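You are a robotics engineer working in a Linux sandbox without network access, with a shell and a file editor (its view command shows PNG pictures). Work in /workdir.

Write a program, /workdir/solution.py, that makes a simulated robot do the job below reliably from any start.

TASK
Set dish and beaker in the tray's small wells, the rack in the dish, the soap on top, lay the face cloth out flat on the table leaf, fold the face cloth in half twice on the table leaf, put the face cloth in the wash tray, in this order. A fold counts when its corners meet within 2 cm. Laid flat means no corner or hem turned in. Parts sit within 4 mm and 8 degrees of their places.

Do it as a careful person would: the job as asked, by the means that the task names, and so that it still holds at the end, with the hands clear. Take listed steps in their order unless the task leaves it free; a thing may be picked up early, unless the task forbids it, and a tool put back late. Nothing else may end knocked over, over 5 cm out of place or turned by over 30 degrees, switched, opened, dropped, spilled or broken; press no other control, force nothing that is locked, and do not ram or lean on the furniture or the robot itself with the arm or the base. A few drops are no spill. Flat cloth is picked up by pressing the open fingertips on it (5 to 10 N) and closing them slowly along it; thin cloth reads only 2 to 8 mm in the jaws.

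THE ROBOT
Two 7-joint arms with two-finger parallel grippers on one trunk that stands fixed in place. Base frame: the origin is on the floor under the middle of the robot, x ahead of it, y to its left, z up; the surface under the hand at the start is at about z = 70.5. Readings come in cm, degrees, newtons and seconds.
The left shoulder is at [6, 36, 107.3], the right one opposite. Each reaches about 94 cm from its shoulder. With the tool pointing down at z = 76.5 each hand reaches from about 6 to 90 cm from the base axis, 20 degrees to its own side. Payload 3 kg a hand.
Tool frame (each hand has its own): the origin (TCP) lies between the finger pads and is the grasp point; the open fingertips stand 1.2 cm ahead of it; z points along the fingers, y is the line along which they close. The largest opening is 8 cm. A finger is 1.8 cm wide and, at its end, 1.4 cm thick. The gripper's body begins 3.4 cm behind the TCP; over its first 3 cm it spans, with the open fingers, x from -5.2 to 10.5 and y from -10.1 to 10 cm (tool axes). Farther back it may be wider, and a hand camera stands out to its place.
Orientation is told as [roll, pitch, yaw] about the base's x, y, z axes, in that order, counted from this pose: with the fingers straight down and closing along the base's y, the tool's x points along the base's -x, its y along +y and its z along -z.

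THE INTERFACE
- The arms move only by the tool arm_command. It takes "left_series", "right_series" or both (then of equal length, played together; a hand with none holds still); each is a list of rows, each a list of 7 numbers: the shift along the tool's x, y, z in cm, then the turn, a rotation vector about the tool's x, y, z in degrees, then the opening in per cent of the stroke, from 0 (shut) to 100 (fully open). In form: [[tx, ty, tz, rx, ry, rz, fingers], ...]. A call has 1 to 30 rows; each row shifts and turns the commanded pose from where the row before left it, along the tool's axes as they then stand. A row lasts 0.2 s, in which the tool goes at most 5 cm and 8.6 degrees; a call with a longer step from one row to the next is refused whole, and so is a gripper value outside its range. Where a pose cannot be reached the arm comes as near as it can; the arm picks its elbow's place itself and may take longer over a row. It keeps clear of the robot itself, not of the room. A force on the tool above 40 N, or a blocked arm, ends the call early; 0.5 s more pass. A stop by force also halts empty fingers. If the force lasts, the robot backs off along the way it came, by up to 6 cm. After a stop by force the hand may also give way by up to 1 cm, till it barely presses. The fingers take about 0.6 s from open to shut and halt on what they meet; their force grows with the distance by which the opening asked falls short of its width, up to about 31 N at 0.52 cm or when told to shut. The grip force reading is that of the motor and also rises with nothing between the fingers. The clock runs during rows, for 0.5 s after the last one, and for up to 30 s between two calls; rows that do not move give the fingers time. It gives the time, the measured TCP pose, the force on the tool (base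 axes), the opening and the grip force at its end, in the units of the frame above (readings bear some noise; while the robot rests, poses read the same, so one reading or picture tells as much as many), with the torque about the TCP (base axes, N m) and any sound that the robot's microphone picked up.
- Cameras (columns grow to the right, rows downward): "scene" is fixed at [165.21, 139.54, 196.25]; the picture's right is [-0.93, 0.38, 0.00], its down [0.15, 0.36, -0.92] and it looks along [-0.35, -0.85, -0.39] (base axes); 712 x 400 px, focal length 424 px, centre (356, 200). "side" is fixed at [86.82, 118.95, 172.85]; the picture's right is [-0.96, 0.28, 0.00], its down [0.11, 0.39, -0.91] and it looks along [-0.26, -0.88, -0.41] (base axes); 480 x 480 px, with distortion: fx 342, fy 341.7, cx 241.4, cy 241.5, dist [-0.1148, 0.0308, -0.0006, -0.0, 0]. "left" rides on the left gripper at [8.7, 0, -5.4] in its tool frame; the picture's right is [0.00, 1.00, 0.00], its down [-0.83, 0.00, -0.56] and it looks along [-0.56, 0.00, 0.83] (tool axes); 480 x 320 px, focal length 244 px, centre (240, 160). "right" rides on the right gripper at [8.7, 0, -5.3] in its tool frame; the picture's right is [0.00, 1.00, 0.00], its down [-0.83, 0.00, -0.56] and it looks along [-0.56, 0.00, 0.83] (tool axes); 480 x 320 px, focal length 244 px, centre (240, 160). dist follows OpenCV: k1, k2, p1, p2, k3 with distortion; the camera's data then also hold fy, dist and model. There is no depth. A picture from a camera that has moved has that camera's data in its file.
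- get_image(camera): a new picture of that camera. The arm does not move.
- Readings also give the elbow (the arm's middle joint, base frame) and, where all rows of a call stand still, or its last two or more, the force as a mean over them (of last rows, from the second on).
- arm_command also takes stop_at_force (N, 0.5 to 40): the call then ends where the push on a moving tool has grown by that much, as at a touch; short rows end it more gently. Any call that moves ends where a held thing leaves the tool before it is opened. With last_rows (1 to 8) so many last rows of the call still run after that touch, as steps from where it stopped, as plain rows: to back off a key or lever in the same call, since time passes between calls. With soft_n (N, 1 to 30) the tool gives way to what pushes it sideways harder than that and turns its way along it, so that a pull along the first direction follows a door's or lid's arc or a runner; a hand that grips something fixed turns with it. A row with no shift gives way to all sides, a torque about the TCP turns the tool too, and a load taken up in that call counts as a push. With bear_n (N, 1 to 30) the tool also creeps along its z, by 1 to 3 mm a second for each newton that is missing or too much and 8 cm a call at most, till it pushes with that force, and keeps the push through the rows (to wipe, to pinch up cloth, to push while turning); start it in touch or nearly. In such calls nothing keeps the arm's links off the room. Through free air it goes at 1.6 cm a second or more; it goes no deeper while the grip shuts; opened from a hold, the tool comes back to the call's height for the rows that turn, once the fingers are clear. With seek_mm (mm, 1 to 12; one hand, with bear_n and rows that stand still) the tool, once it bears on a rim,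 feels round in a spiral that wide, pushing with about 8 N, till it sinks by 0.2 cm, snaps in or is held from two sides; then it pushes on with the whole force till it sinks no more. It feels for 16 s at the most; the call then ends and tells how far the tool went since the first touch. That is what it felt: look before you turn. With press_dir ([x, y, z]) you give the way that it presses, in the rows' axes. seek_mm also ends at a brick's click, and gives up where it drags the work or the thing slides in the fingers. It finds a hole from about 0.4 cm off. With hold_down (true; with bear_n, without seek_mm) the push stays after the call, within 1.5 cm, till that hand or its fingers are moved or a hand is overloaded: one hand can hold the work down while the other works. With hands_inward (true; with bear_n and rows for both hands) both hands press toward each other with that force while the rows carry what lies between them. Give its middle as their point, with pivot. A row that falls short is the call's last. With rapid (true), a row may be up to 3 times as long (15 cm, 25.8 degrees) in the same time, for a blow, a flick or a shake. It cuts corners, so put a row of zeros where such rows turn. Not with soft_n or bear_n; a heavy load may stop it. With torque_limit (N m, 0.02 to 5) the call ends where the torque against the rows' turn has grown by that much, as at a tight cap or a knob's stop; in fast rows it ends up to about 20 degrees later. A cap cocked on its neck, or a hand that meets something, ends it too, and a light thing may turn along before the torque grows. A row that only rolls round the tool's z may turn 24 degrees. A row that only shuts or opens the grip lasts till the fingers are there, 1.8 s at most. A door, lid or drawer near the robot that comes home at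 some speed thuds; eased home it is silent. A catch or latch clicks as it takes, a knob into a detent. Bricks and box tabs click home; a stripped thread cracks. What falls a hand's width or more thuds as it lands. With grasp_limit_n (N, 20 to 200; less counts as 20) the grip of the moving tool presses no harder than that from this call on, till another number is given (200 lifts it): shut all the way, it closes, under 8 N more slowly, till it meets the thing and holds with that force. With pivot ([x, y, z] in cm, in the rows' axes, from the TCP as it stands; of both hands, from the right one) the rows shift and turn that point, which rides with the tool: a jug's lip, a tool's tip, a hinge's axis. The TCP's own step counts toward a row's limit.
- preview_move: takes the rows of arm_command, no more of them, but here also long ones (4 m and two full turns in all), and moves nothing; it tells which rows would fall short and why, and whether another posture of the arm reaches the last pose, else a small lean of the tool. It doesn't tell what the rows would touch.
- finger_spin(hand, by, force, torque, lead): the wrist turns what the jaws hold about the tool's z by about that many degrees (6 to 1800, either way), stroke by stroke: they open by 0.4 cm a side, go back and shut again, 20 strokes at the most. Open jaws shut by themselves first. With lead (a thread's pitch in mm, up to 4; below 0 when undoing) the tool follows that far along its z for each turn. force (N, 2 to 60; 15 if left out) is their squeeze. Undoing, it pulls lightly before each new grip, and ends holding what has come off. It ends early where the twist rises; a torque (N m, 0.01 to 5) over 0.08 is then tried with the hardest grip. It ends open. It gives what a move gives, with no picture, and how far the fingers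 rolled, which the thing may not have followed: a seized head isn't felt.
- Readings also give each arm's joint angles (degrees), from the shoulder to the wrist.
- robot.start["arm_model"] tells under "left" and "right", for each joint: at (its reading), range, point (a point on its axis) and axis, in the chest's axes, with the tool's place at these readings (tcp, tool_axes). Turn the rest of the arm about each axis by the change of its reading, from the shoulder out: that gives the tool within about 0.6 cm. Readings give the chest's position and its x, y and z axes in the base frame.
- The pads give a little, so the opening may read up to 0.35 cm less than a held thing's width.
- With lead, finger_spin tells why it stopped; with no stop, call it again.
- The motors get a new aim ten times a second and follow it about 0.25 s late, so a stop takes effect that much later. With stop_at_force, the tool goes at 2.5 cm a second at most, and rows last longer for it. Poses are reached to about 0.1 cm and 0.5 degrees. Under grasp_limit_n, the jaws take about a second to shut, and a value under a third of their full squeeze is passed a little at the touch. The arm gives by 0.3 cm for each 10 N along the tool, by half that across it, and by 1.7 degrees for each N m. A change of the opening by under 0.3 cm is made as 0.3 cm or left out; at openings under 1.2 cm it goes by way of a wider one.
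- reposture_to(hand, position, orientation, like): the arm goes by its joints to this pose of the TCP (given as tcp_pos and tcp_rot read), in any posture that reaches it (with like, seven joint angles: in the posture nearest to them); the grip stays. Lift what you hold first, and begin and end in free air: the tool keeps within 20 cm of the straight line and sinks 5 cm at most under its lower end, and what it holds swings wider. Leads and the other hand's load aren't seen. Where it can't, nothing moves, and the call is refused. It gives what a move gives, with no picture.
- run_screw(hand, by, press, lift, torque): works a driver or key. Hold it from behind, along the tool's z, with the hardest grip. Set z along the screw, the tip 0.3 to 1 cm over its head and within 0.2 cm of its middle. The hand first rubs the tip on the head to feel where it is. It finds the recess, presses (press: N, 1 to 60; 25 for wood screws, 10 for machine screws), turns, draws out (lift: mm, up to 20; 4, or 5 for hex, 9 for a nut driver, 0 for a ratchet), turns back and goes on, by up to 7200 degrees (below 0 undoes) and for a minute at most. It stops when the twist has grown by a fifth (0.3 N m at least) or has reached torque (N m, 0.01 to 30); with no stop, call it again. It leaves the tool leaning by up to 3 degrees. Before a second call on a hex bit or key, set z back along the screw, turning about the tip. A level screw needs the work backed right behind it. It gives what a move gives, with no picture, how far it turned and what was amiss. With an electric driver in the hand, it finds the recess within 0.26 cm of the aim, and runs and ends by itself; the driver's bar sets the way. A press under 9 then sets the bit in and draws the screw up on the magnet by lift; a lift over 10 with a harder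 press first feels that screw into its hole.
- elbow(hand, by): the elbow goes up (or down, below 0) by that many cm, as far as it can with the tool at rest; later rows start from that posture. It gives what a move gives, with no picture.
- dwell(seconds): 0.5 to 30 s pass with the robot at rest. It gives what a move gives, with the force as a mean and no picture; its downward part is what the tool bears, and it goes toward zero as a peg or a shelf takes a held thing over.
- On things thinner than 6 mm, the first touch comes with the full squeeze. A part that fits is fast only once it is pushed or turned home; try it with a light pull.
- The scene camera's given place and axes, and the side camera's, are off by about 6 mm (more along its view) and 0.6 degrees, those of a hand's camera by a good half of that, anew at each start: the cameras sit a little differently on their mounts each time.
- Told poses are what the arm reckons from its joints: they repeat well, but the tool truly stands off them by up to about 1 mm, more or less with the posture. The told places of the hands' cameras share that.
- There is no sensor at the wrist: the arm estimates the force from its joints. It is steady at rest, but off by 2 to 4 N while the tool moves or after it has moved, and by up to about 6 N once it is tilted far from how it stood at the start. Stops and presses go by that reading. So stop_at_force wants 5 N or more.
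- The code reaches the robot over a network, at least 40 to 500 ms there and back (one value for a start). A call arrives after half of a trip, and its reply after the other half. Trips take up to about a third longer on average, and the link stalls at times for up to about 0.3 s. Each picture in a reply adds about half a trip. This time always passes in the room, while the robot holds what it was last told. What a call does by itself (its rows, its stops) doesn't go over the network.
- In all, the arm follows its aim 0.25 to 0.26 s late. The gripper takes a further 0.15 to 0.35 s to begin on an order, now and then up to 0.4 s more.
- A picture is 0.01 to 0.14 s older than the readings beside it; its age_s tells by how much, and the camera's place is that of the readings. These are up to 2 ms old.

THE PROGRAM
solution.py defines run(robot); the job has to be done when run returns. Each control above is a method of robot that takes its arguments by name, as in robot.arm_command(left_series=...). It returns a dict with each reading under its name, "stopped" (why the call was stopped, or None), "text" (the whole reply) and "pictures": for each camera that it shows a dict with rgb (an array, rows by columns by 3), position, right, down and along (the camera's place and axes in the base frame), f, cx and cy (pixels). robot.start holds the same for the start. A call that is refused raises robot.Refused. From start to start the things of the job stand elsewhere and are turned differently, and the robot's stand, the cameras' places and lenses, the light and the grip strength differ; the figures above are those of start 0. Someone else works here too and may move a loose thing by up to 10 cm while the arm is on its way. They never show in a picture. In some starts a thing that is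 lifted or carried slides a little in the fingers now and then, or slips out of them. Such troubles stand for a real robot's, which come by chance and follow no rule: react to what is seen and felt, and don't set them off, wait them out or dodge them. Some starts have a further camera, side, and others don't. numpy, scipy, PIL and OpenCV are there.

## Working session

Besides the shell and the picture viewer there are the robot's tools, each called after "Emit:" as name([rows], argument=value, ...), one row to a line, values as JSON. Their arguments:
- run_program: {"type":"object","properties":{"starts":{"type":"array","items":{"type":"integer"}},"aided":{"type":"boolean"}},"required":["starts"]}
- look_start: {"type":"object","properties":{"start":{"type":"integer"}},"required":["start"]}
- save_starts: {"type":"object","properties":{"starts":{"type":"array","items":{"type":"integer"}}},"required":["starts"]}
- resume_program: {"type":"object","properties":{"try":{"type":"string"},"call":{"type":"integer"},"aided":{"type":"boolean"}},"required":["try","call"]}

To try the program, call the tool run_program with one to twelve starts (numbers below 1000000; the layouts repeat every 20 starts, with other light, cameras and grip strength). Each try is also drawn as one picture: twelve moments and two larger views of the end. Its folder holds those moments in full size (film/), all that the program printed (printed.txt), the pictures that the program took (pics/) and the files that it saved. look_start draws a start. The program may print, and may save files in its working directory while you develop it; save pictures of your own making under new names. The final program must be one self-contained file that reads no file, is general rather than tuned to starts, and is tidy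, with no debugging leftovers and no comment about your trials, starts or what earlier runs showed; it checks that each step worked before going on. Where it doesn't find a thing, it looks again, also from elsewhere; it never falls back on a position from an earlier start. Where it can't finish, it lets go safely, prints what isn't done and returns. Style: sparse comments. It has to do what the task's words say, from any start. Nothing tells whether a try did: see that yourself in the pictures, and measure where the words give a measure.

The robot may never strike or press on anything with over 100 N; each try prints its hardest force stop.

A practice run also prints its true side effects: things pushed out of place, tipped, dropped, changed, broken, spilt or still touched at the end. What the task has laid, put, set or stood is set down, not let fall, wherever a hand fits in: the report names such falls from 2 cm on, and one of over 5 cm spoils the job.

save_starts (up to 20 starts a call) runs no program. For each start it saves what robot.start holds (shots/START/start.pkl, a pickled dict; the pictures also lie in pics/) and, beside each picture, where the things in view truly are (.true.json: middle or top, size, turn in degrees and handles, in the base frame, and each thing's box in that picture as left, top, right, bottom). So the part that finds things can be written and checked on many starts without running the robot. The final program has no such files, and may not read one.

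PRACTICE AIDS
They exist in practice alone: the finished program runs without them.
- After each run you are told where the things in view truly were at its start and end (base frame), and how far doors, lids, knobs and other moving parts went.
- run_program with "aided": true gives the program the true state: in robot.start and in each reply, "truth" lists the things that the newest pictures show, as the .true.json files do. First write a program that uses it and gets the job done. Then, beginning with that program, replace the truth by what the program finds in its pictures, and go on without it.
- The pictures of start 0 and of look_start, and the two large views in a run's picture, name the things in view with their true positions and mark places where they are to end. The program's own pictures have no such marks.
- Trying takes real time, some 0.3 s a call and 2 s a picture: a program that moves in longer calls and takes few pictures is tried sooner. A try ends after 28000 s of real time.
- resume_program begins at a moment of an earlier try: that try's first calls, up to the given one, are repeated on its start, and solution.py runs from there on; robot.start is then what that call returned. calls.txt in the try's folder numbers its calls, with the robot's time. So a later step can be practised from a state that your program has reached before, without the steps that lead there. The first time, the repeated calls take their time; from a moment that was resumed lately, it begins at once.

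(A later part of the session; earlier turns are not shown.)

Emit:
run_program(starts=[20,21,22,23,24,25,28,30,33,39], aided=true)

```text
start 20: the program crashed; ended at 164 s after 113 calls; force stops 0; side effects: none; picture: runs/026_start20/film.png
truly, at the start (base frame, cm): soap dish middle [74.4, 4.2, 71.7], turned -24.0 degrees; soap rack middle [69.2, -13.2, 71.3], turned 6.0 degrees; bar of soap middle [65.1, 5.9, 71.6], turned -90.0 degrees; beaker middle [71.6, 15.9, 74.5], turned -96.0 degrees; face cloth middle [51.2, 6.8, 72.8], its own corners [[47.7, 18.6, 70.8], [44.6, 8.2, 70.8], [53.2, -7.0, 70.8], [50.4, 17.5, 72.0]], 26% lying open; table leaf top [60.5, -14.5, 70.5], turned -90.0 degrees; wash tray top [55.5, 31.5, 71.1], turned -90.0 degrees; wash tray middle [59.5, 31.5, 71.5], turned -90.0 degrees
truly, at the end (base frame, cm): soap dish middle [69.9, 35.5, 72.3], turned -90.0 degrees; soap rack middle [69.9, 35.5, 73.1], turned -90.0 degrees; bar of soap middle [69.9, 35.7, 75.0], turned -89.0 degrees; beaker middle [70.0, 25.8, 75.1], turned -100.0 degrees; face cloth middle [51.2, 6.8, 72.8], its own corners [[47.7, 18.6, 70.8], [44.6, 8.2, 70.8], [53.2, -7.0, 70.8], [50.4, 17.5, 72.0]], 26% lying open; table leaf top [60.5, -14.5, 70.5], turned -90.0 degrees; wash tray top [55.6, 31.5, 71.1], turned -90.0 degrees; wash tray middle [59.6, 31.5, 71.5], turned -90.0 degrees; cotton wipe middle [89.0, -18.3, 70.7], its own corners [[84.9, -23.3, 70.6], [91.4, -24.0, 70.8], [93.0, -13.3, 70.6], [86.5, -12.6, 70.7]], 100% lying open; cotton wipe middle [92.6, -30.3, 72.6], its own corners [[93.1, -34.6, 72.4], [96.3, -28.8, 72.4], [96.4, -28.5, 72.6], [93.2, -34.3, 72.7]], 57% lying open
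Traceback (most recent call last):
  File "solution.py", line 1488, in run
    cloth_stage(Cloth(arms,parts.tray))
    ~~~~~~~~~~~^^^^^^^^^^^^^^^^^^^^^^^^
  File "solution.py", line 1459, in cloth_stage
    try: cl.put_away(); print('done',cl.arms.state['clock'],int(time.time()-_T0))
         ~~~~~~~~~~~^^
  File "solution.py", line 1399, in put_away
    patch, self.reached = self.spread(), FLAT
                          ~~~~~~~~~~~^^
  File "solution.py", line 1316, in spread
    cost, corners = self.best_pair(patch)
                    ~~~~~~~~~~~~~~^^^^^^^
  File "solution.py", line 1447, in g
    r=f(self,*a,**k); log('##',name,*fmt(self,a,r)); return r
  File "solution.py", line 1257, in best_pair
    room = arm_gap({"left": left.tip - 2 * left.outward, "right": right.tip - 2 * right.outward})
  File "solution.py", line 1116, in arm_gap
    return min(np.linalg.norm(np.linspace(shoulder(hand), positions[hand], 30)[:, :2]
  File "solution.py", line 1116, in <genexpr>
    return min(np.linalg.norm(np.linspace(shoulder(hand), positions[hand], 30)[:, :2]
                              ~~~~~~~~~~~^^^^^^^^^^^^^^^^^^^^^^^^^^^^^^^^^^^^^
ValueError: operands could not be broadcast together with shapes (2,) (3,)

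start 21: the program crashed; ended at 168 s after 113 calls; force stops 0; side effects: none; picture: runs/026_start21/film.png
truly, at the start (base frame, cm): soap dish middle [74.8, 7.8, 71.7], turned -85.0 degrees; soap rack middle [68.0, -8.8, 71.3], turned -35.0 degrees; bar of soap middle [65.7, 5.4, 71.6], turned -103.0 degrees; beaker middle [61.9, 15.4, 74.5], turned -91.0 degrees; face cloth middle [50.7, 6.1, 72.3], its own corners [[44.6, 18.2, 70.8], [43.3, 6.9, 70.9], [57.2, -8.0, 70.8], [52.3, 18.8, 72.1]], 39% lying open; table leaf top [60.5, -14.5, 70.5], turned -90.0 degrees; wash tray top [55.5, 31.5, 71.1], turned -90.0 degrees; wash tray middle [59.5, 31.5, 71.5], turned -90.0 degrees; cotton wipe middle [89.0, -18.3, 70.7], its own corners [[84.9, -23.3, 70.6], [91.4, -24.0, 70.8], [93.0, -13.3, 70.6], [86.5, -12.6, 70.7]], 100% lying open; cotton wipe middle [92.6, -30.3, 72.6], its own corners [[93.1, -34.6, 72.4], [96.3, -28.8, 72.4], [96.4, -28.5, 72.6], [93.2, -34.3, 72.7]], 57% lying open; cotton wipe middle [92.2, -30.1, 72.1], its own corners [[91.7, -25.9, 72.1], [88.5, -31.7, 72.0], [88.4, -31.9, 72.2], [91.6, -26.1, 72.4]], 57% lying open; cotton wipe middle [92.5, -30.4, 71.5], its own corners [[93.1, -34.6, 71.4], [96.2, -28.8, 71.3], [96.3, -28.6, 71.6], [93.2, -34.4, 71.6]], 57% lying open; cotton wipe middle [92.2, -30.2, 71.0], its own corners [[91.7, -26.0, 70.9], [88.5, -31.8, 70.8], [88.4, -32.0, 71.1], [91.6, -26.2, 71.1]], 57% lying open; cotton wipe middle [91.9, -39.8, 73.1], its own corners [[91.9, -44.1, 72.9], [95.7, -38.7, 72.9], [95.9, -38.5, 73.2], [92.1, -43.9, 73.2]], 57% lying open
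truly, at the end (base frame, cm): soap dish middle [70.0, 35.6, 72.3], turned -90.0 degrees; soap rack middle [70.0, 35.6, 73.1], turned 90.0 degrees; bar of soap middle [70.0, 35.6, 75.0], turned -90.0 degrees; beaker middle [70.0, 25.7, 75.1], turned -93.0 degrees; face cloth middle [50.7, 6.1, 72.3], its own corners [[44.6, 18.2, 70.8], [43.3, 6.9, 70.9], [57.2, -8.0, 70.8], [52.3, 18.8, 72.1]], 39% lying open; table leaf top [60.5, -14.5, 70.5], turned -90.0 degrees; wash tray top [55.5, 31.5, 71.1], turned -90.0 degrees; wash tray middle [59.5, 31.5, 71.5], turned -90.0 degrees; cotton wipe middle [89.0, -18.3, 70.7], its own corners [[84.9, -23.3, 70.6], [91.4, -24.0, 70.8], [93.0, -13.3, 70.6], [86.5, -12.6, 70.7]], 100% lying open; cotton wipe middle [92.6, -30.3, 72.6], its own corners [[93.1, -34.6, 72.4], [96.3, -28.8, 72.4], [96.4, -28.5, 72.6], [93.2, -34.3, 72.7]], 57% lying open; cotton wipe middle [92.2, -30.1, 72.1], its own corners [[91.7, -25.9, 72.1], [88.5, -31.7, 72.0], [88.4, -31.9, 72.2], [91.6, -26.1, 72.4]], 57% lying open
Traceback (most recent call last):
  File "solution.py", line 1488, in run
    cloth_stage(Cloth(arms,parts.tray))
    ~~~~~~~~~~~^^^^^^^^^^^^^^^^^^^^^^^^
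  File "solution.py", line 1459, in cloth_stage
    try: cl.put_away(); print('done',cl.arms.state['clock'],int(time.time()-_T0))
         ~~~~~~~~~~~^^
  File "solution.py", line 1399, in put_away
    patch, self.reached = self.spread(), FLAT
                          ~~~~~~~~~~~^^
  File "solution.py", line 1316, in spread
    cost, corners = self.best_pair(patch)
                    ~~~~~~~~~~~~~~^^^^^^^
  File "solution.py", line 1447, in g
    r=f(self,*a,**k); log('##',name,*fmt(self,a,r)); return r
  File "solution.py", line 1257, in best_pair
    room = arm_gap({"left": left.tip - 2 * left.outward, "right": right.tip - 2 * right.outward})
  File "solution.py", line 1116, in arm_gap
    return min(np.linalg.norm(np.linspace(shoulder(hand), positions[hand], 30)[:, :2]
  File "solution.py", line 1116, in <genexpr>
    return min(np.linalg.norm(np.linspace(shoulder(hand), positions[hand], 30)[:, :2]
                              ~~~~~~~~~~~^^^^^^^^^^^^^^^^^^^^^^^^^^^^^^^^^^^^^
ValueError: operands could not be broadcast together with shapes (2,) (3,)

start 22: the program crashed; ended at 182 s after 100 calls; force stops 0; side effects: none; picture: runs/026_start22/film.png
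truly, at the start (base frame, cm): soap dish middle [59.2, 11.6, 71.7], turned -177.0 degrees; soap rack middle [65.2, -0.9, 71.3], turned 53.0 degrees; bar of soap middle [52.8, -4.4, 71.6], turned 167.0 degrees; beaker middle [55.5, 19.1, 74.5], turned -93.0 degrees; face cloth middle [42.6, 9.3, 72.4], its own corners [[39.5, 19.5, 70.8], [34.9, 9.6, 70.8], [44.5, -4.8, 70.8], [45.0, 20.6, 72.5]], 34% lying open; table leaf top [50.5, -9.5, 70.5], turned -90.0 degrees; wash tray top [45.5, 36.5, 71.1], turned -90.0 degrees; wash tray middle [49.5, 36.5, 71.5], turned -90.0 degrees; cotton wipe middle [79.0, -13.3, 70.7], its own corners [[74.9, -18.3, 70.6], [81.4, -18.9, 70.8], [83.1, -8.2, 70.6], [76.5, -7.6, 70.7]], 100% lying open; cotton wipe middle [82.6, -25.3, 72.6], its own corners [[83.1, -29.5, 72.4], [86.3, -23.8, 72.4], [86.4, -23.5, 72.6], [83.2, -29.3, 72.7]], 57% lying open; cotton wipe middle [82.2, -25.1, 72.1], its own corners [[81.7, -20.9, 72.1], [78.5, -26.6, 72.0], [78.5, -26.9, 72.2], [81.6, -21.1, 72.4]], 57% lying open; cotton wipe middle [82.5, -25.4, 71.5], its own corners [[83.1, -29.6, 71.4], [86.3, -23.8, 71.3], [86.3, -23.6, 71.6], [83.2, -29.4, 71.6]], 57% lying open; cotton wipe middle [82.2, -25.2, 71.0], its own corners [[81.7, -21.0, 70.9], [78.5, -26.8, 70.8], [78.4, -27.0, 71.1], [81.6, -21.2, 71.1]], 57% lying open; cotton wipe middle [81.9, -34.8, 73.1], its own corners [[81.9, -39.0, 72.9], [85.7, -33.7, 72.9], [85.9, -33.5, 73.2], [82.1, -38.8, 73.2]], 57% lying open; cotton wipe middle [81.6, -34.6, 72.6], its own corners [[81.6, -30.4, 72.6], [77.8, -35.7, 72.4], [77.6, -36.0, 72.7], [81.5, -30.6, 72.9]], 58% lying open; small drawer middle [84.2, -26.2, 71.9], turned -119.0 degrees
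truly, at the end (base frame, cm): soap dish middle [59.9, 40.6, 72.3], turned -90.0 degrees; soap rack middle [59.9, 40.5, 73.1], turned 90.0 degrees; bar of soap middle [59.9, 40.6, 75.0], turned 90.0 degrees; beaker middle [59.9, 30.8, 75.1], turned -88.0 degrees; face cloth middle [42.6, 9.3, 72.4], its own corners [[39.5, 19.5, 70.8], [34.9, 9.6, 70.8], [44.5, -4.8, 70.8], [45.0, 20.6, 72.5]], 34% lying open; table leaf top [50.5, -9.5, 70.5], turned -90.0 degrees; wash tray top [45.5, 36.5, 71.1], turned -90.0 degrees; wash tray middle [49.5, 36.5, 71.5], turned -90.0 degrees; cotton wipe middle [79.0, -13.3, 70.7], its own corners [[74.9, -18.3, 70.6], [81.4, -18.9, 70.8], [83.1, -8.2, 70.6], [76.5, -7.6, 70.7]], 100% lying open; cotton wipe middle [82.6, -25.3, 72.6], its own corners [[83.1, -29.5, 72.4], [86.3, -23.8, 72.4], [86.4, -23.5, 72.6], [83.2, -29.3, 72.7]], 57% lying open; cotton wipe middle [82.2, -25.1, 72.1], its own corners [[81.7, -20.9, 72.1], [78.5, -26.6, 72.0], [78.5, -26.9, 72.2], [81.6, -21.1, 72.4]], 57% lying open; cotton wipe middle [82.5, -25.4, 71.5], its own corners [[83.1, -29.6, 71.4], [86.3, -23.8, 71.3], [86.3, -23.6, 71.6], [83.2, -29.4, 71.6]], 57% lying open
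Traceback (most recent call last):
  File "solution.py", line 1488, in run
    cloth_stage(Cloth(arms,parts.tray))
    ~~~~~~~~~~~^^^^^^^^^^^^^^^^^^^^^^^^
  File "solution.py", line 1459, in cloth_stage
    try: cl.put_away(); print('done',cl.arms.state['clock'],int(time.time()-_T0))
         ~~~~~~~~~~~^^
  File "solution.py", line 1399, in put_away
    patch, self.reached = self.spread(), FLAT
                          ~~~~~~~~~~~^^
  File "solution.py", line 1316, in spread
    cost, corners = self.best_pair(patch)
                    ~~~~~~~~~~~~~~^^^^^^^
  File "solution.py", line 1447, in g
    r=f(self,*a,**k); log('##',name,*fmt(self,a,r)); return r
  File "solution.py", line 1257, in best_pair
    room = arm_gap({"left": left.tip - 2 * left.outward, "right": right.tip - 2 * right.outward})
  File "solution.py", line 1116, in arm_gap
    return min(np.linalg.norm(np.linspace(shoulder(hand), positions[hand], 30)[:, :2]
  File "solution.py", line 1116, in <genexpr>
    return min(np.linalg.norm(np.linspace(shoulder(hand), positions[hand], 30)[:, :2]
                              ~~~~~~~~~~~^^^^^^^^^^^^^^^^^^^^^^^^^^^^^^^^^^^^^
ValueError: operands could not be broadcast together with shapes (2,) (3,)

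start 23: the program crashed; ended at 154 s after 101 calls; force stops 0; side effects: none; picture: runs/026_start23/film.png
truly, at the start (base frame, cm): soap dish middle [73.6, 12.7, 71.7], turned -96.0 degrees; soap rack middle [72.3, -0.4, 71.3], turned 49.0 degrees; bar of soap middle [62.0, -13.4, 71.6], turned -15.0 degrees; beaker middle [62.5, 16.0, 74.5], turned -84.0 degrees; face cloth middle [50.9, 0.8, 72.8], its own corners [[46.2, 12.4, 70.8], [44.0, 1.2, 71.0], [53.9, -13.6, 70.8], [46.4, 9.8, 74.9]], 26% lying open; table leaf top [60.5, -14.5, 70.5], turned -90.0 degrees; wash tray top [55.5, 31.5, 71.1], turned -90.0 degrees; cotton wipe middle [89.0, -18.3, 70.7], its own corners [[84.9, -23.3, 70.6], [91.4, -24.0, 70.8], [93.0, -13.3, 70.6], [86.5, -12.6, 70.7]], 100% lying open; wash tray middle [59.5, 31.5, 71.5], turned -90.0 degrees; cotton wipe middle [92.6, -30.3, 72.6], its own corners [[93.1, -34.6, 72.4], [96.3, -28.8, 72.4], [96.4, -28.5, 72.6], [93.2, -34.3, 72.7]], 57% lying open; cotton wipe middle [92.2, -30.1, 72.1], its own corners [[91.7, -25.9, 72.1], [88.5, -31.7, 72.0], [88.4, -31.9, 72.2], [91.6, -26.1, 72.4]], 57% lying open; cotton wipe middle [92.5, -30.4, 71.5], its own corners [[93.1, -34.6, 71.4], [96.2, -28.8, 71.3], [96.3, -28.6, 71.6], [93.2, -34.4, 71.6]], 57% lying open; cotton wipe middle [92.2, -30.2, 71.0], its own corners [[91.7, -26.0, 70.9], [88.5, -31.8, 70.8], [88.4, -32.0, 71.1], [91.6, -26.2, 71.1]], 57% lying open; small drawer middle [94.2, -31.2, 71.9], turned -119.0 degrees; cotton wipe middle [91.9, -39.8, 73.1], its own corners [[91.9, -44.1, 72.9], [95.7, -38.7, 72.9], [95.9, -38.5, 73.2], [92.1, -43.9, 73.2]], 57% lying open; cotton wipe middle [91.6, -39.6, 72.6], its own corners [[91.6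, -35.4, 72.6], [87.7, -40.7, 72.4], [87.6, -41.0, 72.7], [91.5, -35.6, 72.9]], 58% lying open
truly, at the end (base frame, cm): soap dish middle [69.8, 35.5, 72.3], turned -90.0 degrees; soap rack middle [69.8, 35.5, 73.1], turned 90.0 degrees; bar of soap middle [69.9, 35.5, 75.0], turned -90.0 degrees; beaker middle [69.9, 25.8, 75.1], turned -86.0 degrees; face cloth middle [50.9, 0.8, 72.8], its own corners [[46.2, 12.4, 70.8], [44.0, 1.2, 71.0], [53.9, -13.6, 70.8], [46.4, 9.8, 74.9]], 26% lying open; table leaf top [60.5, -14.5, 70.5], turned -90.0 degrees; wash tray top [55.5, 31.5, 71.1], turned -90.0 degrees; wash tray middle [59.5, 31.5, 71.5], turned -90.0 degrees; cotton wipe middle [89.0, -18.3, 70.7], its own corners [[84.9, -23.3, 70.6], [91.4, -24.0, 70.8], [93.0, -13.3, 70.6], [86.5, -12.6, 70.7]], 100% lying open; cotton wipe middle [92.6, -30.3, 72.6], its own corners [[93.1, -34.6, 72.4], [96.3, -28.8, 72.4], [96.4, -28.5, 72.6], [93.2, -34.3, 72.7]], 57% lying open; cotton wipe middle [92.2, -30.1, 72.1], its own corners [[91.7, -25.9, 72.1], [88.5, -31.7, 72.0], [88.4, -31.9, 72.2], [91.6, -26.1, 72.4]], 57% lying open
Traceback (most recent call last):
  File "solution.py", line 1488, in run
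    cloth_stage(Cloth(arms,parts.tray))
    ~~~~~~~~~~~^^^^^^^^^^^^^^^^^^^^^^^^
  File "solution.py", line 1459, in cloth_stage
    try: cl.put_away(); print('done',cl.arms.state['clock'],int(time.time()-_T0))
         ~~~~~~~~~~~^^
  File "solution.py", line 1399, in put_away
    patch, self.reached = self.spread(), FLAT
                          ~~~~~~~~~~~^^
  File "solution.py", line 1316, in spread
    cost, corners = self.best_pair(patch)
                    ~~~~~~~~~~~~~~^^^^^^^
  File "solution.py", line 1447, in g
    r=f(self,*a,**k); log('##',name,*fmt(self,a,r)); return r
  File "solution.py", line 1257, in best_pair
    room = arm_gap({"left": left.tip - 2 * left.outward, "right": right.tip - 2 * right.outward})
  File "solution.py", line 1116, in arm_gap
    return min(np.linalg.norm(np.linspace(shoulder(hand), positions[hand], 30)[:, :2]
  File "solution.py", line 1116, in <genexpr>
    return min(np.linalg.norm(np.linspace(shoulder(hand), positions[hand], 30)[:, :2]
                              ~~~~~~~~~~~^^^^^^^^^^^^^^^^^^^^^^^^^^^^^^^^^^^^^
ValueError: operands could not be broadcast together with shapes (2,) (3,)

start 24: the program crashed; ended at 152 s after 100 calls; force stops 0; side effects: none; picture: runs/026_start24/film.png
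truly, at the start (base frame, cm): soap dish middle [69.0, -5.7, 71.7], turned -103.0 degrees; soap rack middle [66.1, -28.9, 71.3], turned 17.0 degrees; bar of soap middle [60.0, -15.1, 71.6], turned -104.0 degrees; beaker middle [56.9, 0.9, 74.5], turned -102.0 degrees; face cloth middle [45.9, -8.1, 72.9], its own corners [[41.3, 4.0, 70.8], [39.1, -6.8, 70.8], [49.2, -21.7, 70.8], [44.8, 1.6, 75.7]], 27% lying open; table leaf top [55.5, -29.5, 70.5], turned -90.0 degrees; wash tray top [50.5, 16.5, 71.1], turned -90.0 degrees; wash tray middle [54.5, 16.5, 71.5], turned -90.0 degrees
truly, at the end (base frame, cm): soap dish middle [64.9, 20.5, 72.3], turned -90.0 degrees; soap rack middle [64.9, 20.5, 73.1], turned 90.0 degrees; bar of soap middle [65.0, 20.6, 75.0], turned -90.0 degrees; beaker middle [64.9, 10.7, 75.1], turned -96.0 degrees; face cloth middle [45.9, -8.1, 72.9], its own corners [[41.3, 4.0, 70.8], [39.1, -6.8, 70.8], [49.0, -22.0, 70.8], [44.1, 1.1, 75.8]], 27% lying open; table leaf top [55.5, -29.5, 70.5], turned -90.0 degrees; wash tray top [50.5, 16.5, 71.1], turned -90.0 degrees; wash tray middle [54.5, 16.5, 71.5], turned -90.0 degrees; cotton wipe middle [84.0, -33.3, 70.7], its own corners [[79.9, -38.3, 70.6], [86.4, -39.0, 70.8], [88.0, -28.3, 70.6], [81.5, -27.6, 70.7]], 100% lying open; cotton wipe middle [87.6, -45.3, 72.6], its own corners [[88.0, -49.6, 72.4], [91.3, -43.8, 72.4], [91.4, -43.5, 72.6], [88.2, -49.3, 72.7]], 57% lying open; cotton wipe middle [87.2, -45.1, 72.1], its own corners [[86.7, -40.9, 72.1], [83.5, -46.7, 72.0], [83.4, -46.9, 72.2], [86.6, -41.1, 72.4]], 57% lying open; cotton wipe middle [87.5, -45.4, 71.5], its own corners [[88.1, -49.6, 71.4], [91.2, -43.8, 71.3], [91.3, -43.6, 71.6], [88.2, -49.4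, 71.6]], 57% lying open
Traceback (most recent call last):
  File "solution.py", line 1488, in run
    cloth_stage(Cloth(arms,parts.tray))
    ~~~~~~~~~~~^^^^^^^^^^^^^^^^^^^^^^^^
  File "solution.py", line 1459, in cloth_stage
    try: cl.put_away(); print('done',cl.arms.state['clock'],int(time.time()-_T0))
         ~~~~~~~~~~~^^
  File "solution.py", line 1399, in put_away
    patch, self.reached = self.spread(), FLAT
                          ~~~~~~~~~~~^^
  File "solution.py", line 1316, in spread
    cost, corners = self.best_pair(patch)
                    ~~~~~~~~~~~~~~^^^^^^^
  File "solution.py", line 1447, in g
    r=f(self,*a,**k); log('##',name,*fmt(self,a,r)); return r
  File "solution.py", line 1257, in best_pair
    room = arm_gap({"left": left.tip - 2 * left.outward, "right": right.tip - 2 * right.outward})
  File "solution.py", line 1116, in arm_gap
    return min(np.linalg.norm(np.linspace(shoulder(hand), positions[hand], 30)[:, :2]
  File "solution.py", line 1116, in <genexpr>
    return min(np.linalg.norm(np.linspace(shoulder(hand), positions[hand], 30)[:, :2]
                              ~~~~~~~~~~~^^^^^^^^^^^^^^^^^^^^^^^^^^^^^^^^^^^^^
ValueError: operands could not be broadcast together with shapes (2,) (3,)

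start 25: the program crashed; ended at 177 s after 114 calls; force stops 0; side effects: none; picture: runs/026_start25/film.png
truly, at the start (base frame, cm): soap dish middle [69.0, 9.4, 71.7], turned -94.0 degrees; soap rack middle [67.4, -9.7, 71.3], turned -87.0 degrees; bar of soap middle [59.8, -10.7, 71.6], turned -98.0 degrees; beaker middle [60.5, 9.2, 74.5], turned -98.0 degrees; face cloth middle [47.4, -3.1, 72.5], its own corners [[42.3, 8.7, 70.8], [39.1, -3.6, 71.0], [51.5, -17.1, 70.8], [49.4, 6.2, 71.6]], 34% lying open; table leaf top [55.5, -19.5, 70.5], turned -90.0 degrees; wash tray top [50.5, 26.5, 71.1], turned -90.0 degrees; wash tray middle [54.5, 26.5, 71.5], turned -90.0 degrees; cotton wipe middle [84.0, -23.3, 70.7], its own corners [[79.9, -28.3, 70.6], [86.4, -28.9, 70.8], [88.1, -18.2, 70.6], [81.5, -17.6, 70.7]], 100% lying open; cotton wipe middle [87.6, -35.3, 72.6], its own corners [[88.1, -39.5, 72.4], [91.3, -33.8, 72.4], [91.4, -33.5, 72.6], [88.2, -39.3, 72.7]], 57% lying open; cotton wipe middle [87.2, -35.1, 72.1], its own corners [[86.7, -30.9, 72.1], [83.5, -36.6, 72.0], [83.5, -36.9, 72.2], [86.6, -31.1, 72.4]], 57% lying open; cotton wipe middle [87.5, -35.4, 71.5], its own corners [[88.1, -39.6, 71.4], [91.3, -33.8, 71.3], [91.3, -33.6, 71.6], [88.2, -39.4, 71.6]], 57% lying open
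truly, at the end (base frame, cm): soap dish middle [65.0, 30.6, 72.3], turned -90.0 degrees; soap rack middle [65.0, 30.5, 73.1], turned 90.0 degrees; bar of soap middle [65.1, 30.6, 75.0], turned -89.0 degrees; beaker middle [65.0, 20.7, 75.1], turned -101.0 degrees; face cloth middle [47.4, -3.1, 72.5], its own corners [[42.3, 8.7, 70.8], [39.1, -3.6, 71.0], [51.5, -17.1, 70.8], [49.4, 6.2, 71.6]], 34% lying open; table leaf top [55.5, -19.5, 70.5], turned -90.0 degrees; wash tray top [50.5, 26.5, 71.1], turned -90.0 degrees; wash tray middle [54.5, 26.5, 71.5], turned -90.0 degrees; cotton wipe middle [84.0, -23.3, 70.7], its own corners [[79.9, -28.3, 70.6], [86.4, -28.9, 70.8], [88.1, -18.2, 70.6], [81.5, -17.6, 70.7]], 100% lying open; cotton wipe middle [87.6, -35.3, 72.6], its own corners [[88.1, -39.5, 72.4], [91.3, -33.8, 72.4], [91.4, -33.5, 72.6], [88.2, -39.3, 72.7]], 57% lying open; cotton wipe middle [87.2, -35.1, 72.1], its own corners [[86.7, -30.9, 72.1], [83.5, -36.6, 72.0], [83.5, -36.9, 72.2], [86.6, -31.1, 72.4]], 57% lying open; cotton wipe middle [87.5, -35.4, 71.5], its own corners [[88.1, -39.6, 71.4], [91.3, -33.8, 71.3], [91.3, -33.6, 71.6], [88.2, -39.4, 71.6]], 57% lying open
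Traceback (most recent call last):
  File "solution.py", line 1488, in run
    cloth_stage(Cloth(arms,parts.tray))
    ~~~~~~~~~~~^^^^^^^^^^^^^^^^^^^^^^^^
  File "solution.py", line 1459, in cloth_stage
    try: cl.put_away(); print('done',cl.arms.state['clock'],int(time.time()-_T0))
         ~~~~~~~~~~~^^
  File "solution.py", line 1399, in put_away
    patch, self.reached = self.spread(), FLAT
                          ~~~~~~~~~~~^^
  File "solution.py", line 1316, in spread
    cost, corners = self.best_pair(patch)
                    ~~~~~~~~~~~~~~^^^^^^^
  File "solution.py", line 1447, in g
    r=f(self,*a,**k); log('##',name,*fmt(self,a,r)); return r
  File "solution.py", line 1257, in best_pair
    room = arm_gap({"left": left.tip - 2 * left.outward, "right": right.tip - 2 * right.outward})
  File "solution.py", line 1116, in arm_gap
    return min(np.linalg.norm(np.linspace(shoulder(hand), positions[hand], 30)[:, :2]
  File "solution.py", line 1116, in <genexpr>
    return min(np.linalg.norm(np.linspace(shoulder(hand), positions[hand], 30)[:, :2]
                              ~~~~~~~~~~~^^^^^^^^^^^^^^^^^^^^^^^^^^^^^^^^^^^^^
ValueError: operands could not be broadcast together with shapes (2,) (3,)

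start 28: the program crashed; ended at 229 s after 138 calls; force stops 0; side effects: none; picture: runs/026_start28/film.png
truly, at the start (base frame, cm): soap dish middle [72.7, -0.2, 71.7], turned -91.0 degrees; soap rack middle [71.3, -20.7, 71.3], turned 31.0 degrees; bar of soap middle [64.5, -8.9, 71.6], turned -95.0 degrees; beaker middle [64.8, 5.9, 74.5], turned -94.0 degrees; face cloth middle [49.4, -3.6, 72.9], its own corners [[46.4, 7.7, 70.8], [42.6, -2.7, 71.0], [52.3, -17.3, 70.8], [44.3, 3.3, 74.5]], 25% lying open; table leaf top [60.5, -24.5, 70.5], turned -90.0 degrees; wash tray top [55.5, 21.5, 71.1], turned -90.0 degrees; wash tray middle [59.5, 21.5, 71.5], turned -90.0 degrees; cotton wipe middle [89.0, -28.3, 70.7], its own corners [[84.9, -33.3, 70.6], [91.4, -34.0, 70.8], [93.0, -23.3, 70.6], [86.5, -22.6, 70.7]], 100% lying open; cotton wipe middle [92.6, -40.3, 72.6], its own corners [[93.0, -44.6, 72.4], [96.3, -38.8, 72.4], [96.4, -38.5, 72.6], [93.2, -44.3, 72.7]], 57% lying open; cotton wipe middle [92.2, -40.1, 72.1], its own corners [[91.7, -35.9, 72.1], [88.5, -41.7, 72.0], [88.4, -41.9, 72.2], [91.6, -36.1, 72.4]], 57% lying open; cotton wipe middle [92.5, -40.4, 71.5], its own corners [[93.1, -44.6, 71.4], [96.2, -38.8, 71.3], [96.3, -38.6, 71.6], [93.2, -44.4, 71.6]], 57% lying open; cotton wipe middle [92.2, -40.2, 71.0], its own corners [[91.7, -36.0, 70.9], [88.5, -41.8, 70.8], [88.4, -42.0, 71.1], [91.6, -36.2, 71.1]], 57% lying open; cotton wipe middle [91.9, -49.8, 73.1], its own corners [[91.9, -54.1, 72.9], [95.7, -48.7, 72.9], [95.9, -48.5, 73.2], [92.1, -53.9, 73.2]], 57% lying open; cotton wipe middle [87.0, -57.5, 73.1], its own corners [[86.8, -61.7, 72.9], [90.9, -56.5, 72.9], [91.0, -56.3, 73.4], [87.0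, -61.5, 73.2]], 58% lying open
truly, at the end (base frame, cm): soap dish middle [70.0, 25.6, 72.3], turned -90.0 degrees; soap rack middle [70.0, 25.6, 73.1], turned 90.0 degrees; bar of soap middle [70.0, 25.7, 75.0], turned -90.0 degrees; beaker middle [69.9, 15.8, 75.1], turned -94.0 degrees; face cloth middle [49.4, -3.5, 72.8], its own corners [[46.4, 7.7, 70.8], [42.6, -2.7, 71.0], [52.3, -17.3, 70.8], [44.1, 3.1, 74.4]], 25% lying open; table leaf top [60.5, -24.5, 70.5], turned -90.0 degrees; wash tray top [55.5, 21.5, 71.1], turned -90.0 degrees; wash tray middle [59.5, 21.5, 71.5], turned -90.0 degrees; cotton wipe middle [89.0, -28.3, 70.7], its own corners [[84.9, -33.3, 70.6], [91.4, -34.0, 70.8], [93.0, -23.3, 70.6], [86.5, -22.6, 70.7]], 100% lying open; cotton wipe middle [92.6, -40.3, 72.6], its own corners [[93.0, -44.6, 72.4], [96.3, -38.8, 72.4], [96.4, -38.5, 72.6], [93.2, -44.3, 72.7]], 57% lying open; cotton wipe middle [92.2, -40.1, 72.1], its own corners [[91.7, -35.9, 72.1], [88.5, -41.7, 72.0], [88.4, -41.9, 72.2], [91.6, -36.1, 72.4]], 57% lying open; cotton wipe middle [92.5, -40.4, 71.5], its own corners [[93.1, -44.6, 71.4], [96.2, -38.8, 71.3], [96.3, -38.6, 71.6], [93.2, -44.4, 71.6]], 57% lying open
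find rack [ 65.4 -21.7  70.5] 15 0
find rack [ 64.4 -29.7  70.5] 16 0
Traceback (most recent call last):
  File "solution.py", line 1488, in run
    cloth_stage(Cloth(arms,parts.tray))
    ~~~~~~~~~~~^^^^^^^^^^^^^^^^^^^^^^^^
  File "solution.py", line 1459, in cloth_stage
    try: cl.put_away(); print('done',cl.arms.state['clock'],int(time.time()-_T0))
         ~~~~~~~~~~~^^
  File "solution.py", line 1399, in put_away
    patch, self.reached = self.spread(), FLAT
                          ~~~~~~~~~~~^^
  File "solution.py", line 1316, in spread
    cost, corners = self.best_pair(patch)
                    ~~~~~~~~~~~~~~^^^^^^^
  File "solution.py", line 1447, in g
    r=f(self,*a,**k); log('##',name,*fmt(self,a,r)); return r
  File "solution.py", line 1257, in best_pair
    room = arm_gap({"left": left.tip - 2 * left.outward, "right": right.tip - 2 * right.outward})
  File "solution.py", line 1116, in arm_gap
    return min(np.linalg.norm(np.linspace(shoulder(hand), positions[hand], 30)[:, :2]
  File "solution.py", line 1116, in <genexpr>
    return min(np.linalg.norm(np.linspace(shoulder(hand), positions[hand], 30)[:, :2]
                              ~~~~~~~~~~~^^^^^^^^^^^^^^^^^^^^^^^^^^^^^^^^^^^^^
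ValueError: operands could not be broadcast together with shapes (2,) (3,)

start 30: the program crashed; ended at 142 s after 87 calls; force stops 0; side effects: none; picture: runs/026_start30/film.png
truly, at the start (base frame, cm): soap dish middle [59.3, 7.7, 71.7], turned -97.0 degrees; soap rack middle [50.9, 6.6, 71.3], turned -71.0 degrees; bar of soap middle [50.3, -4.7, 71.6], turned -112.0 degrees; beaker middle [48.8, -14.1, 74.5], turned 90.0 degrees; face cloth middle [36.6, 1.0, 72.6], its own corners [[31.8, 13.5, 70.8], [29.0, 1.4, 71.0], [37.9, -11.0, 70.8], [36.8, 12.7, 72.7]], 32% lying open; table leaf top [45.5, -19.5, 70.5], turned -90.0 degrees; wash tray top [40.5, 26.5, 71.1], turned -90.0 degrees; cotton wipe middle [74.0, -23.3, 70.7], its own corners [[69.9, -28.3, 70.6], [76.4, -29.0, 70.8], [78.0, -18.3, 70.6], [71.5, -17.6, 70.7]], 100% lying open; cotton wipe middle [77.6, -35.3, 72.6], its own corners [[78.0, -39.6, 72.4], [81.3, -33.8, 72.4], [81.4, -33.5, 72.6], [78.2, -39.3, 72.7]], 57% lying open; cotton wipe middle [77.2, -35.1, 72.1], its own corners [[76.7, -30.9, 72.1], [73.5, -36.7, 72.0], [73.4, -36.9, 72.2], [76.6, -31.1, 72.4]], 57% lying open; wash tray middle [44.5, 26.5, 71.5], turned -90.0 degrees; cotton wipe middle [77.5, -35.4, 71.5], its own corners [[78.1, -39.6, 71.4], [81.2, -33.8, 71.3], [81.3, -33.6, 71.6], [78.2, -39.4, 71.6]], 57% lying open; cotton wipe middle [77.2, -35.2, 71.0], its own corners [[76.7, -31.0, 70.9], [73.5, -36.8, 70.8], [73.4, -37.0, 71.1], [76.6, -31.2, 71.1]], 57% lying open; small drawer middle [79.2, -36.2, 71.9], turned -119.0 degrees; cotton wipe middle [82.4, -38.1, 73.2], its own corners [[83.0, -42.3, 73.4], [86.1, -36.5, 73.0], [86.2, -36.2, 73.3], [83.1, -42.1, 73.6]],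 58% lying open; cotton wipe middle [82.1, -37.9, 72.6], its own corners [[81.6, -33.7, 72.4], [78.4, -39.5, 72.4], [78.3, -39.7, 72.7], [81.5, -33.9, 72.6]], 57% lying open
truly, at the end (base frame, cm): soap dish middle [55.0, 30.6, 72.3], turned -90.0 degrees; soap rack middle [54.9, 30.5, 73.1], turned -90.0 degrees; bar of soap middle [55.1, 30.7, 75.0], turned -90.0 degrees; beaker middle [55.0, 20.8, 75.1], turned 87.0 degrees; face cloth middle [36.6, 1.0, 72.6], its own corners [[31.8, 13.5, 70.8], [29.0, 1.4, 71.0], [37.9, -11.0, 70.8], [36.8, 12.7, 72.7]], 32% lying open; table leaf top [45.5, -19.5, 70.5], turned -90.0 degrees; wash tray top [40.6, 26.5, 71.1], turned -90.0 degrees; wash tray middle [44.6, 26.5, 71.5], turned -90.0 degrees; cotton wipe middle [74.0, -23.3, 70.7], its own corners [[69.9, -28.3, 70.6], [76.4, -29.0, 70.8], [78.0, -18.3, 70.6], [71.5, -17.6, 70.7]], 100% lying open; cotton wipe middle [77.6, -35.3, 72.6], its own corners [[78.0, -39.6, 72.4], [81.3, -33.8, 72.4], [81.4, -33.5, 72.6], [78.2, -39.3, 72.7]], 57% lying open; cotton wipe middle [77.2, -35.1, 72.1], its own corners [[76.7, -30.9, 72.1], [73.5, -36.7, 72.0], [73.4, -36.9, 72.2], [76.6, -31.1, 72.4]], 57% lying open; cotton wipe middle [77.5, -35.4, 71.5], its own corners [[78.1, -39.6, 71.4], [81.2, -33.8, 71.3], [81.3, -33.6, 71.6], [78.2, -39.4, 71.6]], 57% lying open
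Traceback (most recent call last):
  File "solution.py", line 1488, in run
    cloth_stage(Cloth(arms,parts.tray))
    ~~~~~~~~~~~^^^^^^^^^^^^^^^^^^^^^^^^
  File "solution.py", line 1459, in cloth_stage
    try: cl.put_away(); print('done',cl.arms.state['clock'],int(time.time()-_T0))
         ~~~~~~~~~~~^^
  File "solution.py", line 1399, in put_away
    patch, self.reached = self.spread(), FLAT
                          ~~~~~~~~~~~^^
  File "solution.py", line 1316, in spread
    cost, corners = self.best_pair(patch)
                    ~~~~~~~~~~~~~~^^^^^^^
  File "solution.py", line 1447, in g
    r=f(self,*a,**k); log('##',name,*fmt(self,a,r)); return r
  File "solution.py", line 1257, in best_pair
    room = arm_gap({"left": left.tip - 2 * left.outward, "right": right.tip - 2 * right.outward})
  File "solution.py", line 1116, in arm_gap
    return min(np.linalg.norm(np.linspace(shoulder(hand), positions[hand], 30)[:, :2]
  File "solution.py", line 1116, in <genexpr>
    return min(np.linalg.norm(np.linspace(shoulder(hand), positions[hand], 30)[:, :2]
                              ~~~~~~~~~~~^^^^^^^^^^^^^^^^^^^^^^^^^^^^^^^^^^^^^
ValueError: operands could not be broadcast together with shapes (2,) (3,)

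start 33: the program crashed; ended at 184 s after 121 calls; force stops 0; side effects: none; picture: runs/026_start33/film.png
truly, at the start (base frame, cm): soap dish middle [59.4, -0.6, 71.7], turned -80.0 degrees; soap rack middle [43.1, -28.0, 71.3], turned -179.0 degrees; bar of soap middle [55.2, -10.6, 71.6], turned -14.0 degrees; beaker middle [47.3, -0.5, 74.5], turned -101.0 degrees; face cloth middle [35.7, -7.6, 72.5], its own corners [[32.5, 2.8, 70.8], [27.8, -7.3, 71.0], [39.8, -22.0, 70.8], [36.3, 2.8, 70.8]], 35% lying open; table leaf top [45.5, -29.5, 70.5], turned -90.0 degrees; wash tray top [40.5, 16.5, 71.1], turned -90.0 degrees; wash tray middle [44.5, 16.5, 71.5], turned -90.0 degrees; cotton wipe middle [74.0, -33.3, 70.7], its own corners [[69.9, -38.3, 70.6], [76.4, -39.0, 70.8], [78.0, -28.3, 70.6], [71.5, -27.6, 70.7]], 100% lying open
truly, at the end (base frame, cm): soap dish middle [54.9, 20.5, 72.3], turned -90.0 degrees; soap rack middle [54.9, 20.5, 73.1], turned 90.0 degrees; bar of soap middle [54.8, 20.6, 75.0], turned -90.0 degrees; beaker middle [54.9, 10.8, 75.1], turned -104.0 degrees; face cloth middle [35.7, -7.6, 72.5], its own corners [[32.5, 2.8, 70.8], [27.8, -7.3, 71.0], [39.8, -22.0, 70.8], [36.3, 2.8, 70.8]], 35% lying open; table leaf top [45.5, -29.5, 70.5], turned -90.0 degrees; wash tray top [40.5, 16.5, 71.1], turned -90.0 degrees; wash tray middle [44.5, 16.5, 71.5], turned -90.0 degrees; cotton wipe middle [74.0, -33.3, 70.7], its own corners [[69.9, -38.3, 70.6], [76.4, -39.0, 70.8], [78.0, -28.3, 70.6], [71.5, -27.6, 70.7]], 100% lying open; cotton wipe middle [77.6, -45.3, 72.6], its own corners [[78.0, -49.6, 72.4], [81.3, -43.8, 72.4], [81.4, -43.5, 72.6], [78.2, -49.3, 72.7]], 57% lying open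; cotton wipe middle [77.2, -45.1, 72.1], its own corners [[76.7, -40.9, 72.1], [73.5, -46.7, 72.0], [73.4, -46.9, 72.2], [76.6, -41.1, 72.4]], 57% lying open
find rack [ 42.5 -33.7  70.5] 174 0
Traceback (most recent call last):
  File "solution.py", line 1488, in run
    cloth_stage(Cloth(arms,parts.tray))
    ~~~~~~~~~~~^^^^^^^^^^^^^^^^^^^^^^^^
  File "solution.py", line 1459, in cloth_stage
    try: cl.put_away(); print('done',cl.arms.state['clock'],int(time.time()-_T0))
         ~~~~~~~~~~~^^
  File "solution.py", line 1399, in put_away
    patch, self.reached = self.spread(), FLAT
                          ~~~~~~~~~~~^^
  File "solution.py", line 1316, in spread
    cost, corners = self.best_pair(patch)
                    ~~~~~~~~~~~~~~^^^^^^^
  File "solution.py", line 1447, in g
    r=f(self,*a,**k); log('##',name,*fmt(self,a,r)); return r
  File "solution.py", line 1257, in best_pair
    room = arm_gap({"left": left.tip - 2 * left.outward, "right": right.tip - 2 * right.outward})
  File "solution.py", line 1116, in arm_gap
    return min(np.linalg.norm(np.linspace(shoulder(hand), positions[hand], 30)[:, :2]
  File "solution.py", line 1116, in <genexpr>
    return min(np.linalg.norm(np.linspace(shoulder(hand), positions[hand], 30)[:, :2]
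                              ~~~~~~~~~~~^^^^^^^^^^^^^^^^^^^^^^^^^^^^^^^^^^^^^
ValueError: operands could not be broadcast together with shapes (2,) (3,)

start 39: the program crashed; ended at 173 s after 121 calls; force stops 0; side effects: none; picture: runs/026_start39/film.png
truly, at the start (base frame, cm): soap dish middle [79.4, 11.3, 71.7], turned -81.0 degrees; soap rack middle [71.9, -17.8, 71.3], turned -87.0 degrees; bar of soap middle [70.2, 4.5, 71.6], turned -90.0 degrees; beaker middle [66.9, 15.1, 74.5], turned -103.0 degrees; face cloth middle [58.2, -1.0, 72.4], its own corners [[51.2, 11.3, 70.8], [49.9, -1.4, 70.8], [64.6, -15.4, 70.8], [58.2, 7.5, 71.9]], 37% lying open; table leaf top [65.5, -14.5, 70.5], turned -90.0 degrees; wash tray top [60.5, 31.5, 71.1], turned -90.0 degrees; wash tray middle [64.5, 31.5, 71.5], turned -90.0 degrees; cotton wipe middle [94.0, -18.3, 70.7], its own corners [[89.9, -23.3, 70.6], [96.4, -23.9, 70.8], [98.1, -13.2, 70.6], [91.5, -12.6, 70.7]], 100% lying open; cotton wipe middle [97.6, -30.3, 72.6], its own corners [[98.1, -34.5, 72.4], [101.3, -28.8, 72.4], [101.4, -28.5, 72.6], [98.2, -34.3, 72.7]], 57% lying open; cotton wipe middle [97.2, -30.1, 72.1], its own corners [[96.7, -25.9, 72.1], [93.5, -31.6, 72.0], [93.5, -31.9, 72.2], [96.6, -26.1, 72.4]], 57% lying open; cotton wipe middle [97.5, -30.4, 71.5], its own corners [[98.1, -34.6, 71.4], [101.3, -28.8, 71.3], [101.3, -28.6, 71.6], [98.2, -34.4, 71.6]], 57% lying open; cotton wipe middle [97.2, -30.2, 71.0], its own corners [[96.7, -26.0, 70.9], [93.5, -31.8, 70.8], [93.4, -32.0, 71.1], [96.6, -26.2, 71.1]], 57% lying open
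truly, at the end (base frame, cm): soap dish middle [74.9, 35.5, 72.3], turned -90.0 degrees; soap rack middle [75.0, 35.4, 73.1], turned 90.0 degrees; bar of soap middle [75.0, 35.5, 75.0], turned -90.0 degrees; beaker middle [74.9, 25.8, 75.1], turned -99.0 degrees; face cloth middle [58.2, -1.0, 72.4], its own corners [[51.2, 11.3, 70.8], [49.9, -1.3, 70.8], [64.7, -15.4, 70.8], [58.2, 7.6, 71.8]], 37% lying open; table leaf top [65.5, -14.5, 70.5], turned -90.0 degrees; wash tray top [60.5, 31.5, 71.1], turned -90.0 degrees; wash tray middle [64.5, 31.5, 71.5], turned -90.0 degrees; cotton wipe middle [94.0, -18.3, 70.7], its own corners [[89.9, -23.3, 70.6], [96.4, -23.9, 70.8], [98.1, -13.2, 70.6], [91.5, -12.6, 70.7]], 100% lying open; cotton wipe middle [97.6, -30.3, 72.6], its own corners [[98.1, -34.5, 72.4], [101.3, -28.8, 72.4], [101.4, -28.5, 72.6], [98.2, -34.3, 72.7]], 57% lying open; cotton wipe middle [97.2, -30.1, 72.1], its own corners [[96.7, -25.9, 72.1], [93.5, -31.6, 72.0], [93.5, -31.9, 72.2], [96.6, -26.1, 72.4]], 57% lying open
find rack [ 74.3 -23.2  70.5] 96 0
Traceback (most recent call last):
  File "solution.py", line 1488, in run
    cloth_stage(Cloth(arms,parts.tray))
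    ~~~~~~~~~~~^^^^^^^^^^^^^^^^^^^^^^^^
  File "solution.py", line 1459, in cloth_stage
    try: cl.put_away(); print('done',cl.arms.state['clock'],int(time.time()-_T0))
         ~~~~~~~~~~~^^
  File "solution.py", line 1399, in put_away
    patch, self.reached = self.spread(), FLAT
                          ~~~~~~~~~~~^^
  File "solution.py", line 1316, in spread
    cost, corners = self.best_pair(patch)
                    ~~~~~~~~~~~~~~^^^^^^^
  File "solution.py", line 1447, in g
    r=f(self,*a,**k); log('##',name,*fmt(self,a,r)); return r
  File "solution.py", line 1257, in best_pair
    room = arm_gap({"left": left.tip - 2 * left.outward, "right": right.tip - 2 * right.outward})
  File "solution.py", line 1116, in arm_gap
    return min(np.linalg.norm(np.linspace(shoulder(hand), positions[hand], 30)[:, :2]
  File "solution.py", line 1116, in <genexpr>
    return min(np.linalg.norm(np.linspace(shoulder(hand), positions[hand], 30)[:, :2]
                              ~~~~~~~~~~~^^^^^^^^^^^^^^^^^^^^^^^^^^^^^^^^^^^^^
ValueError: operands could not be broadcast together with shapes (2,) (3,)
```

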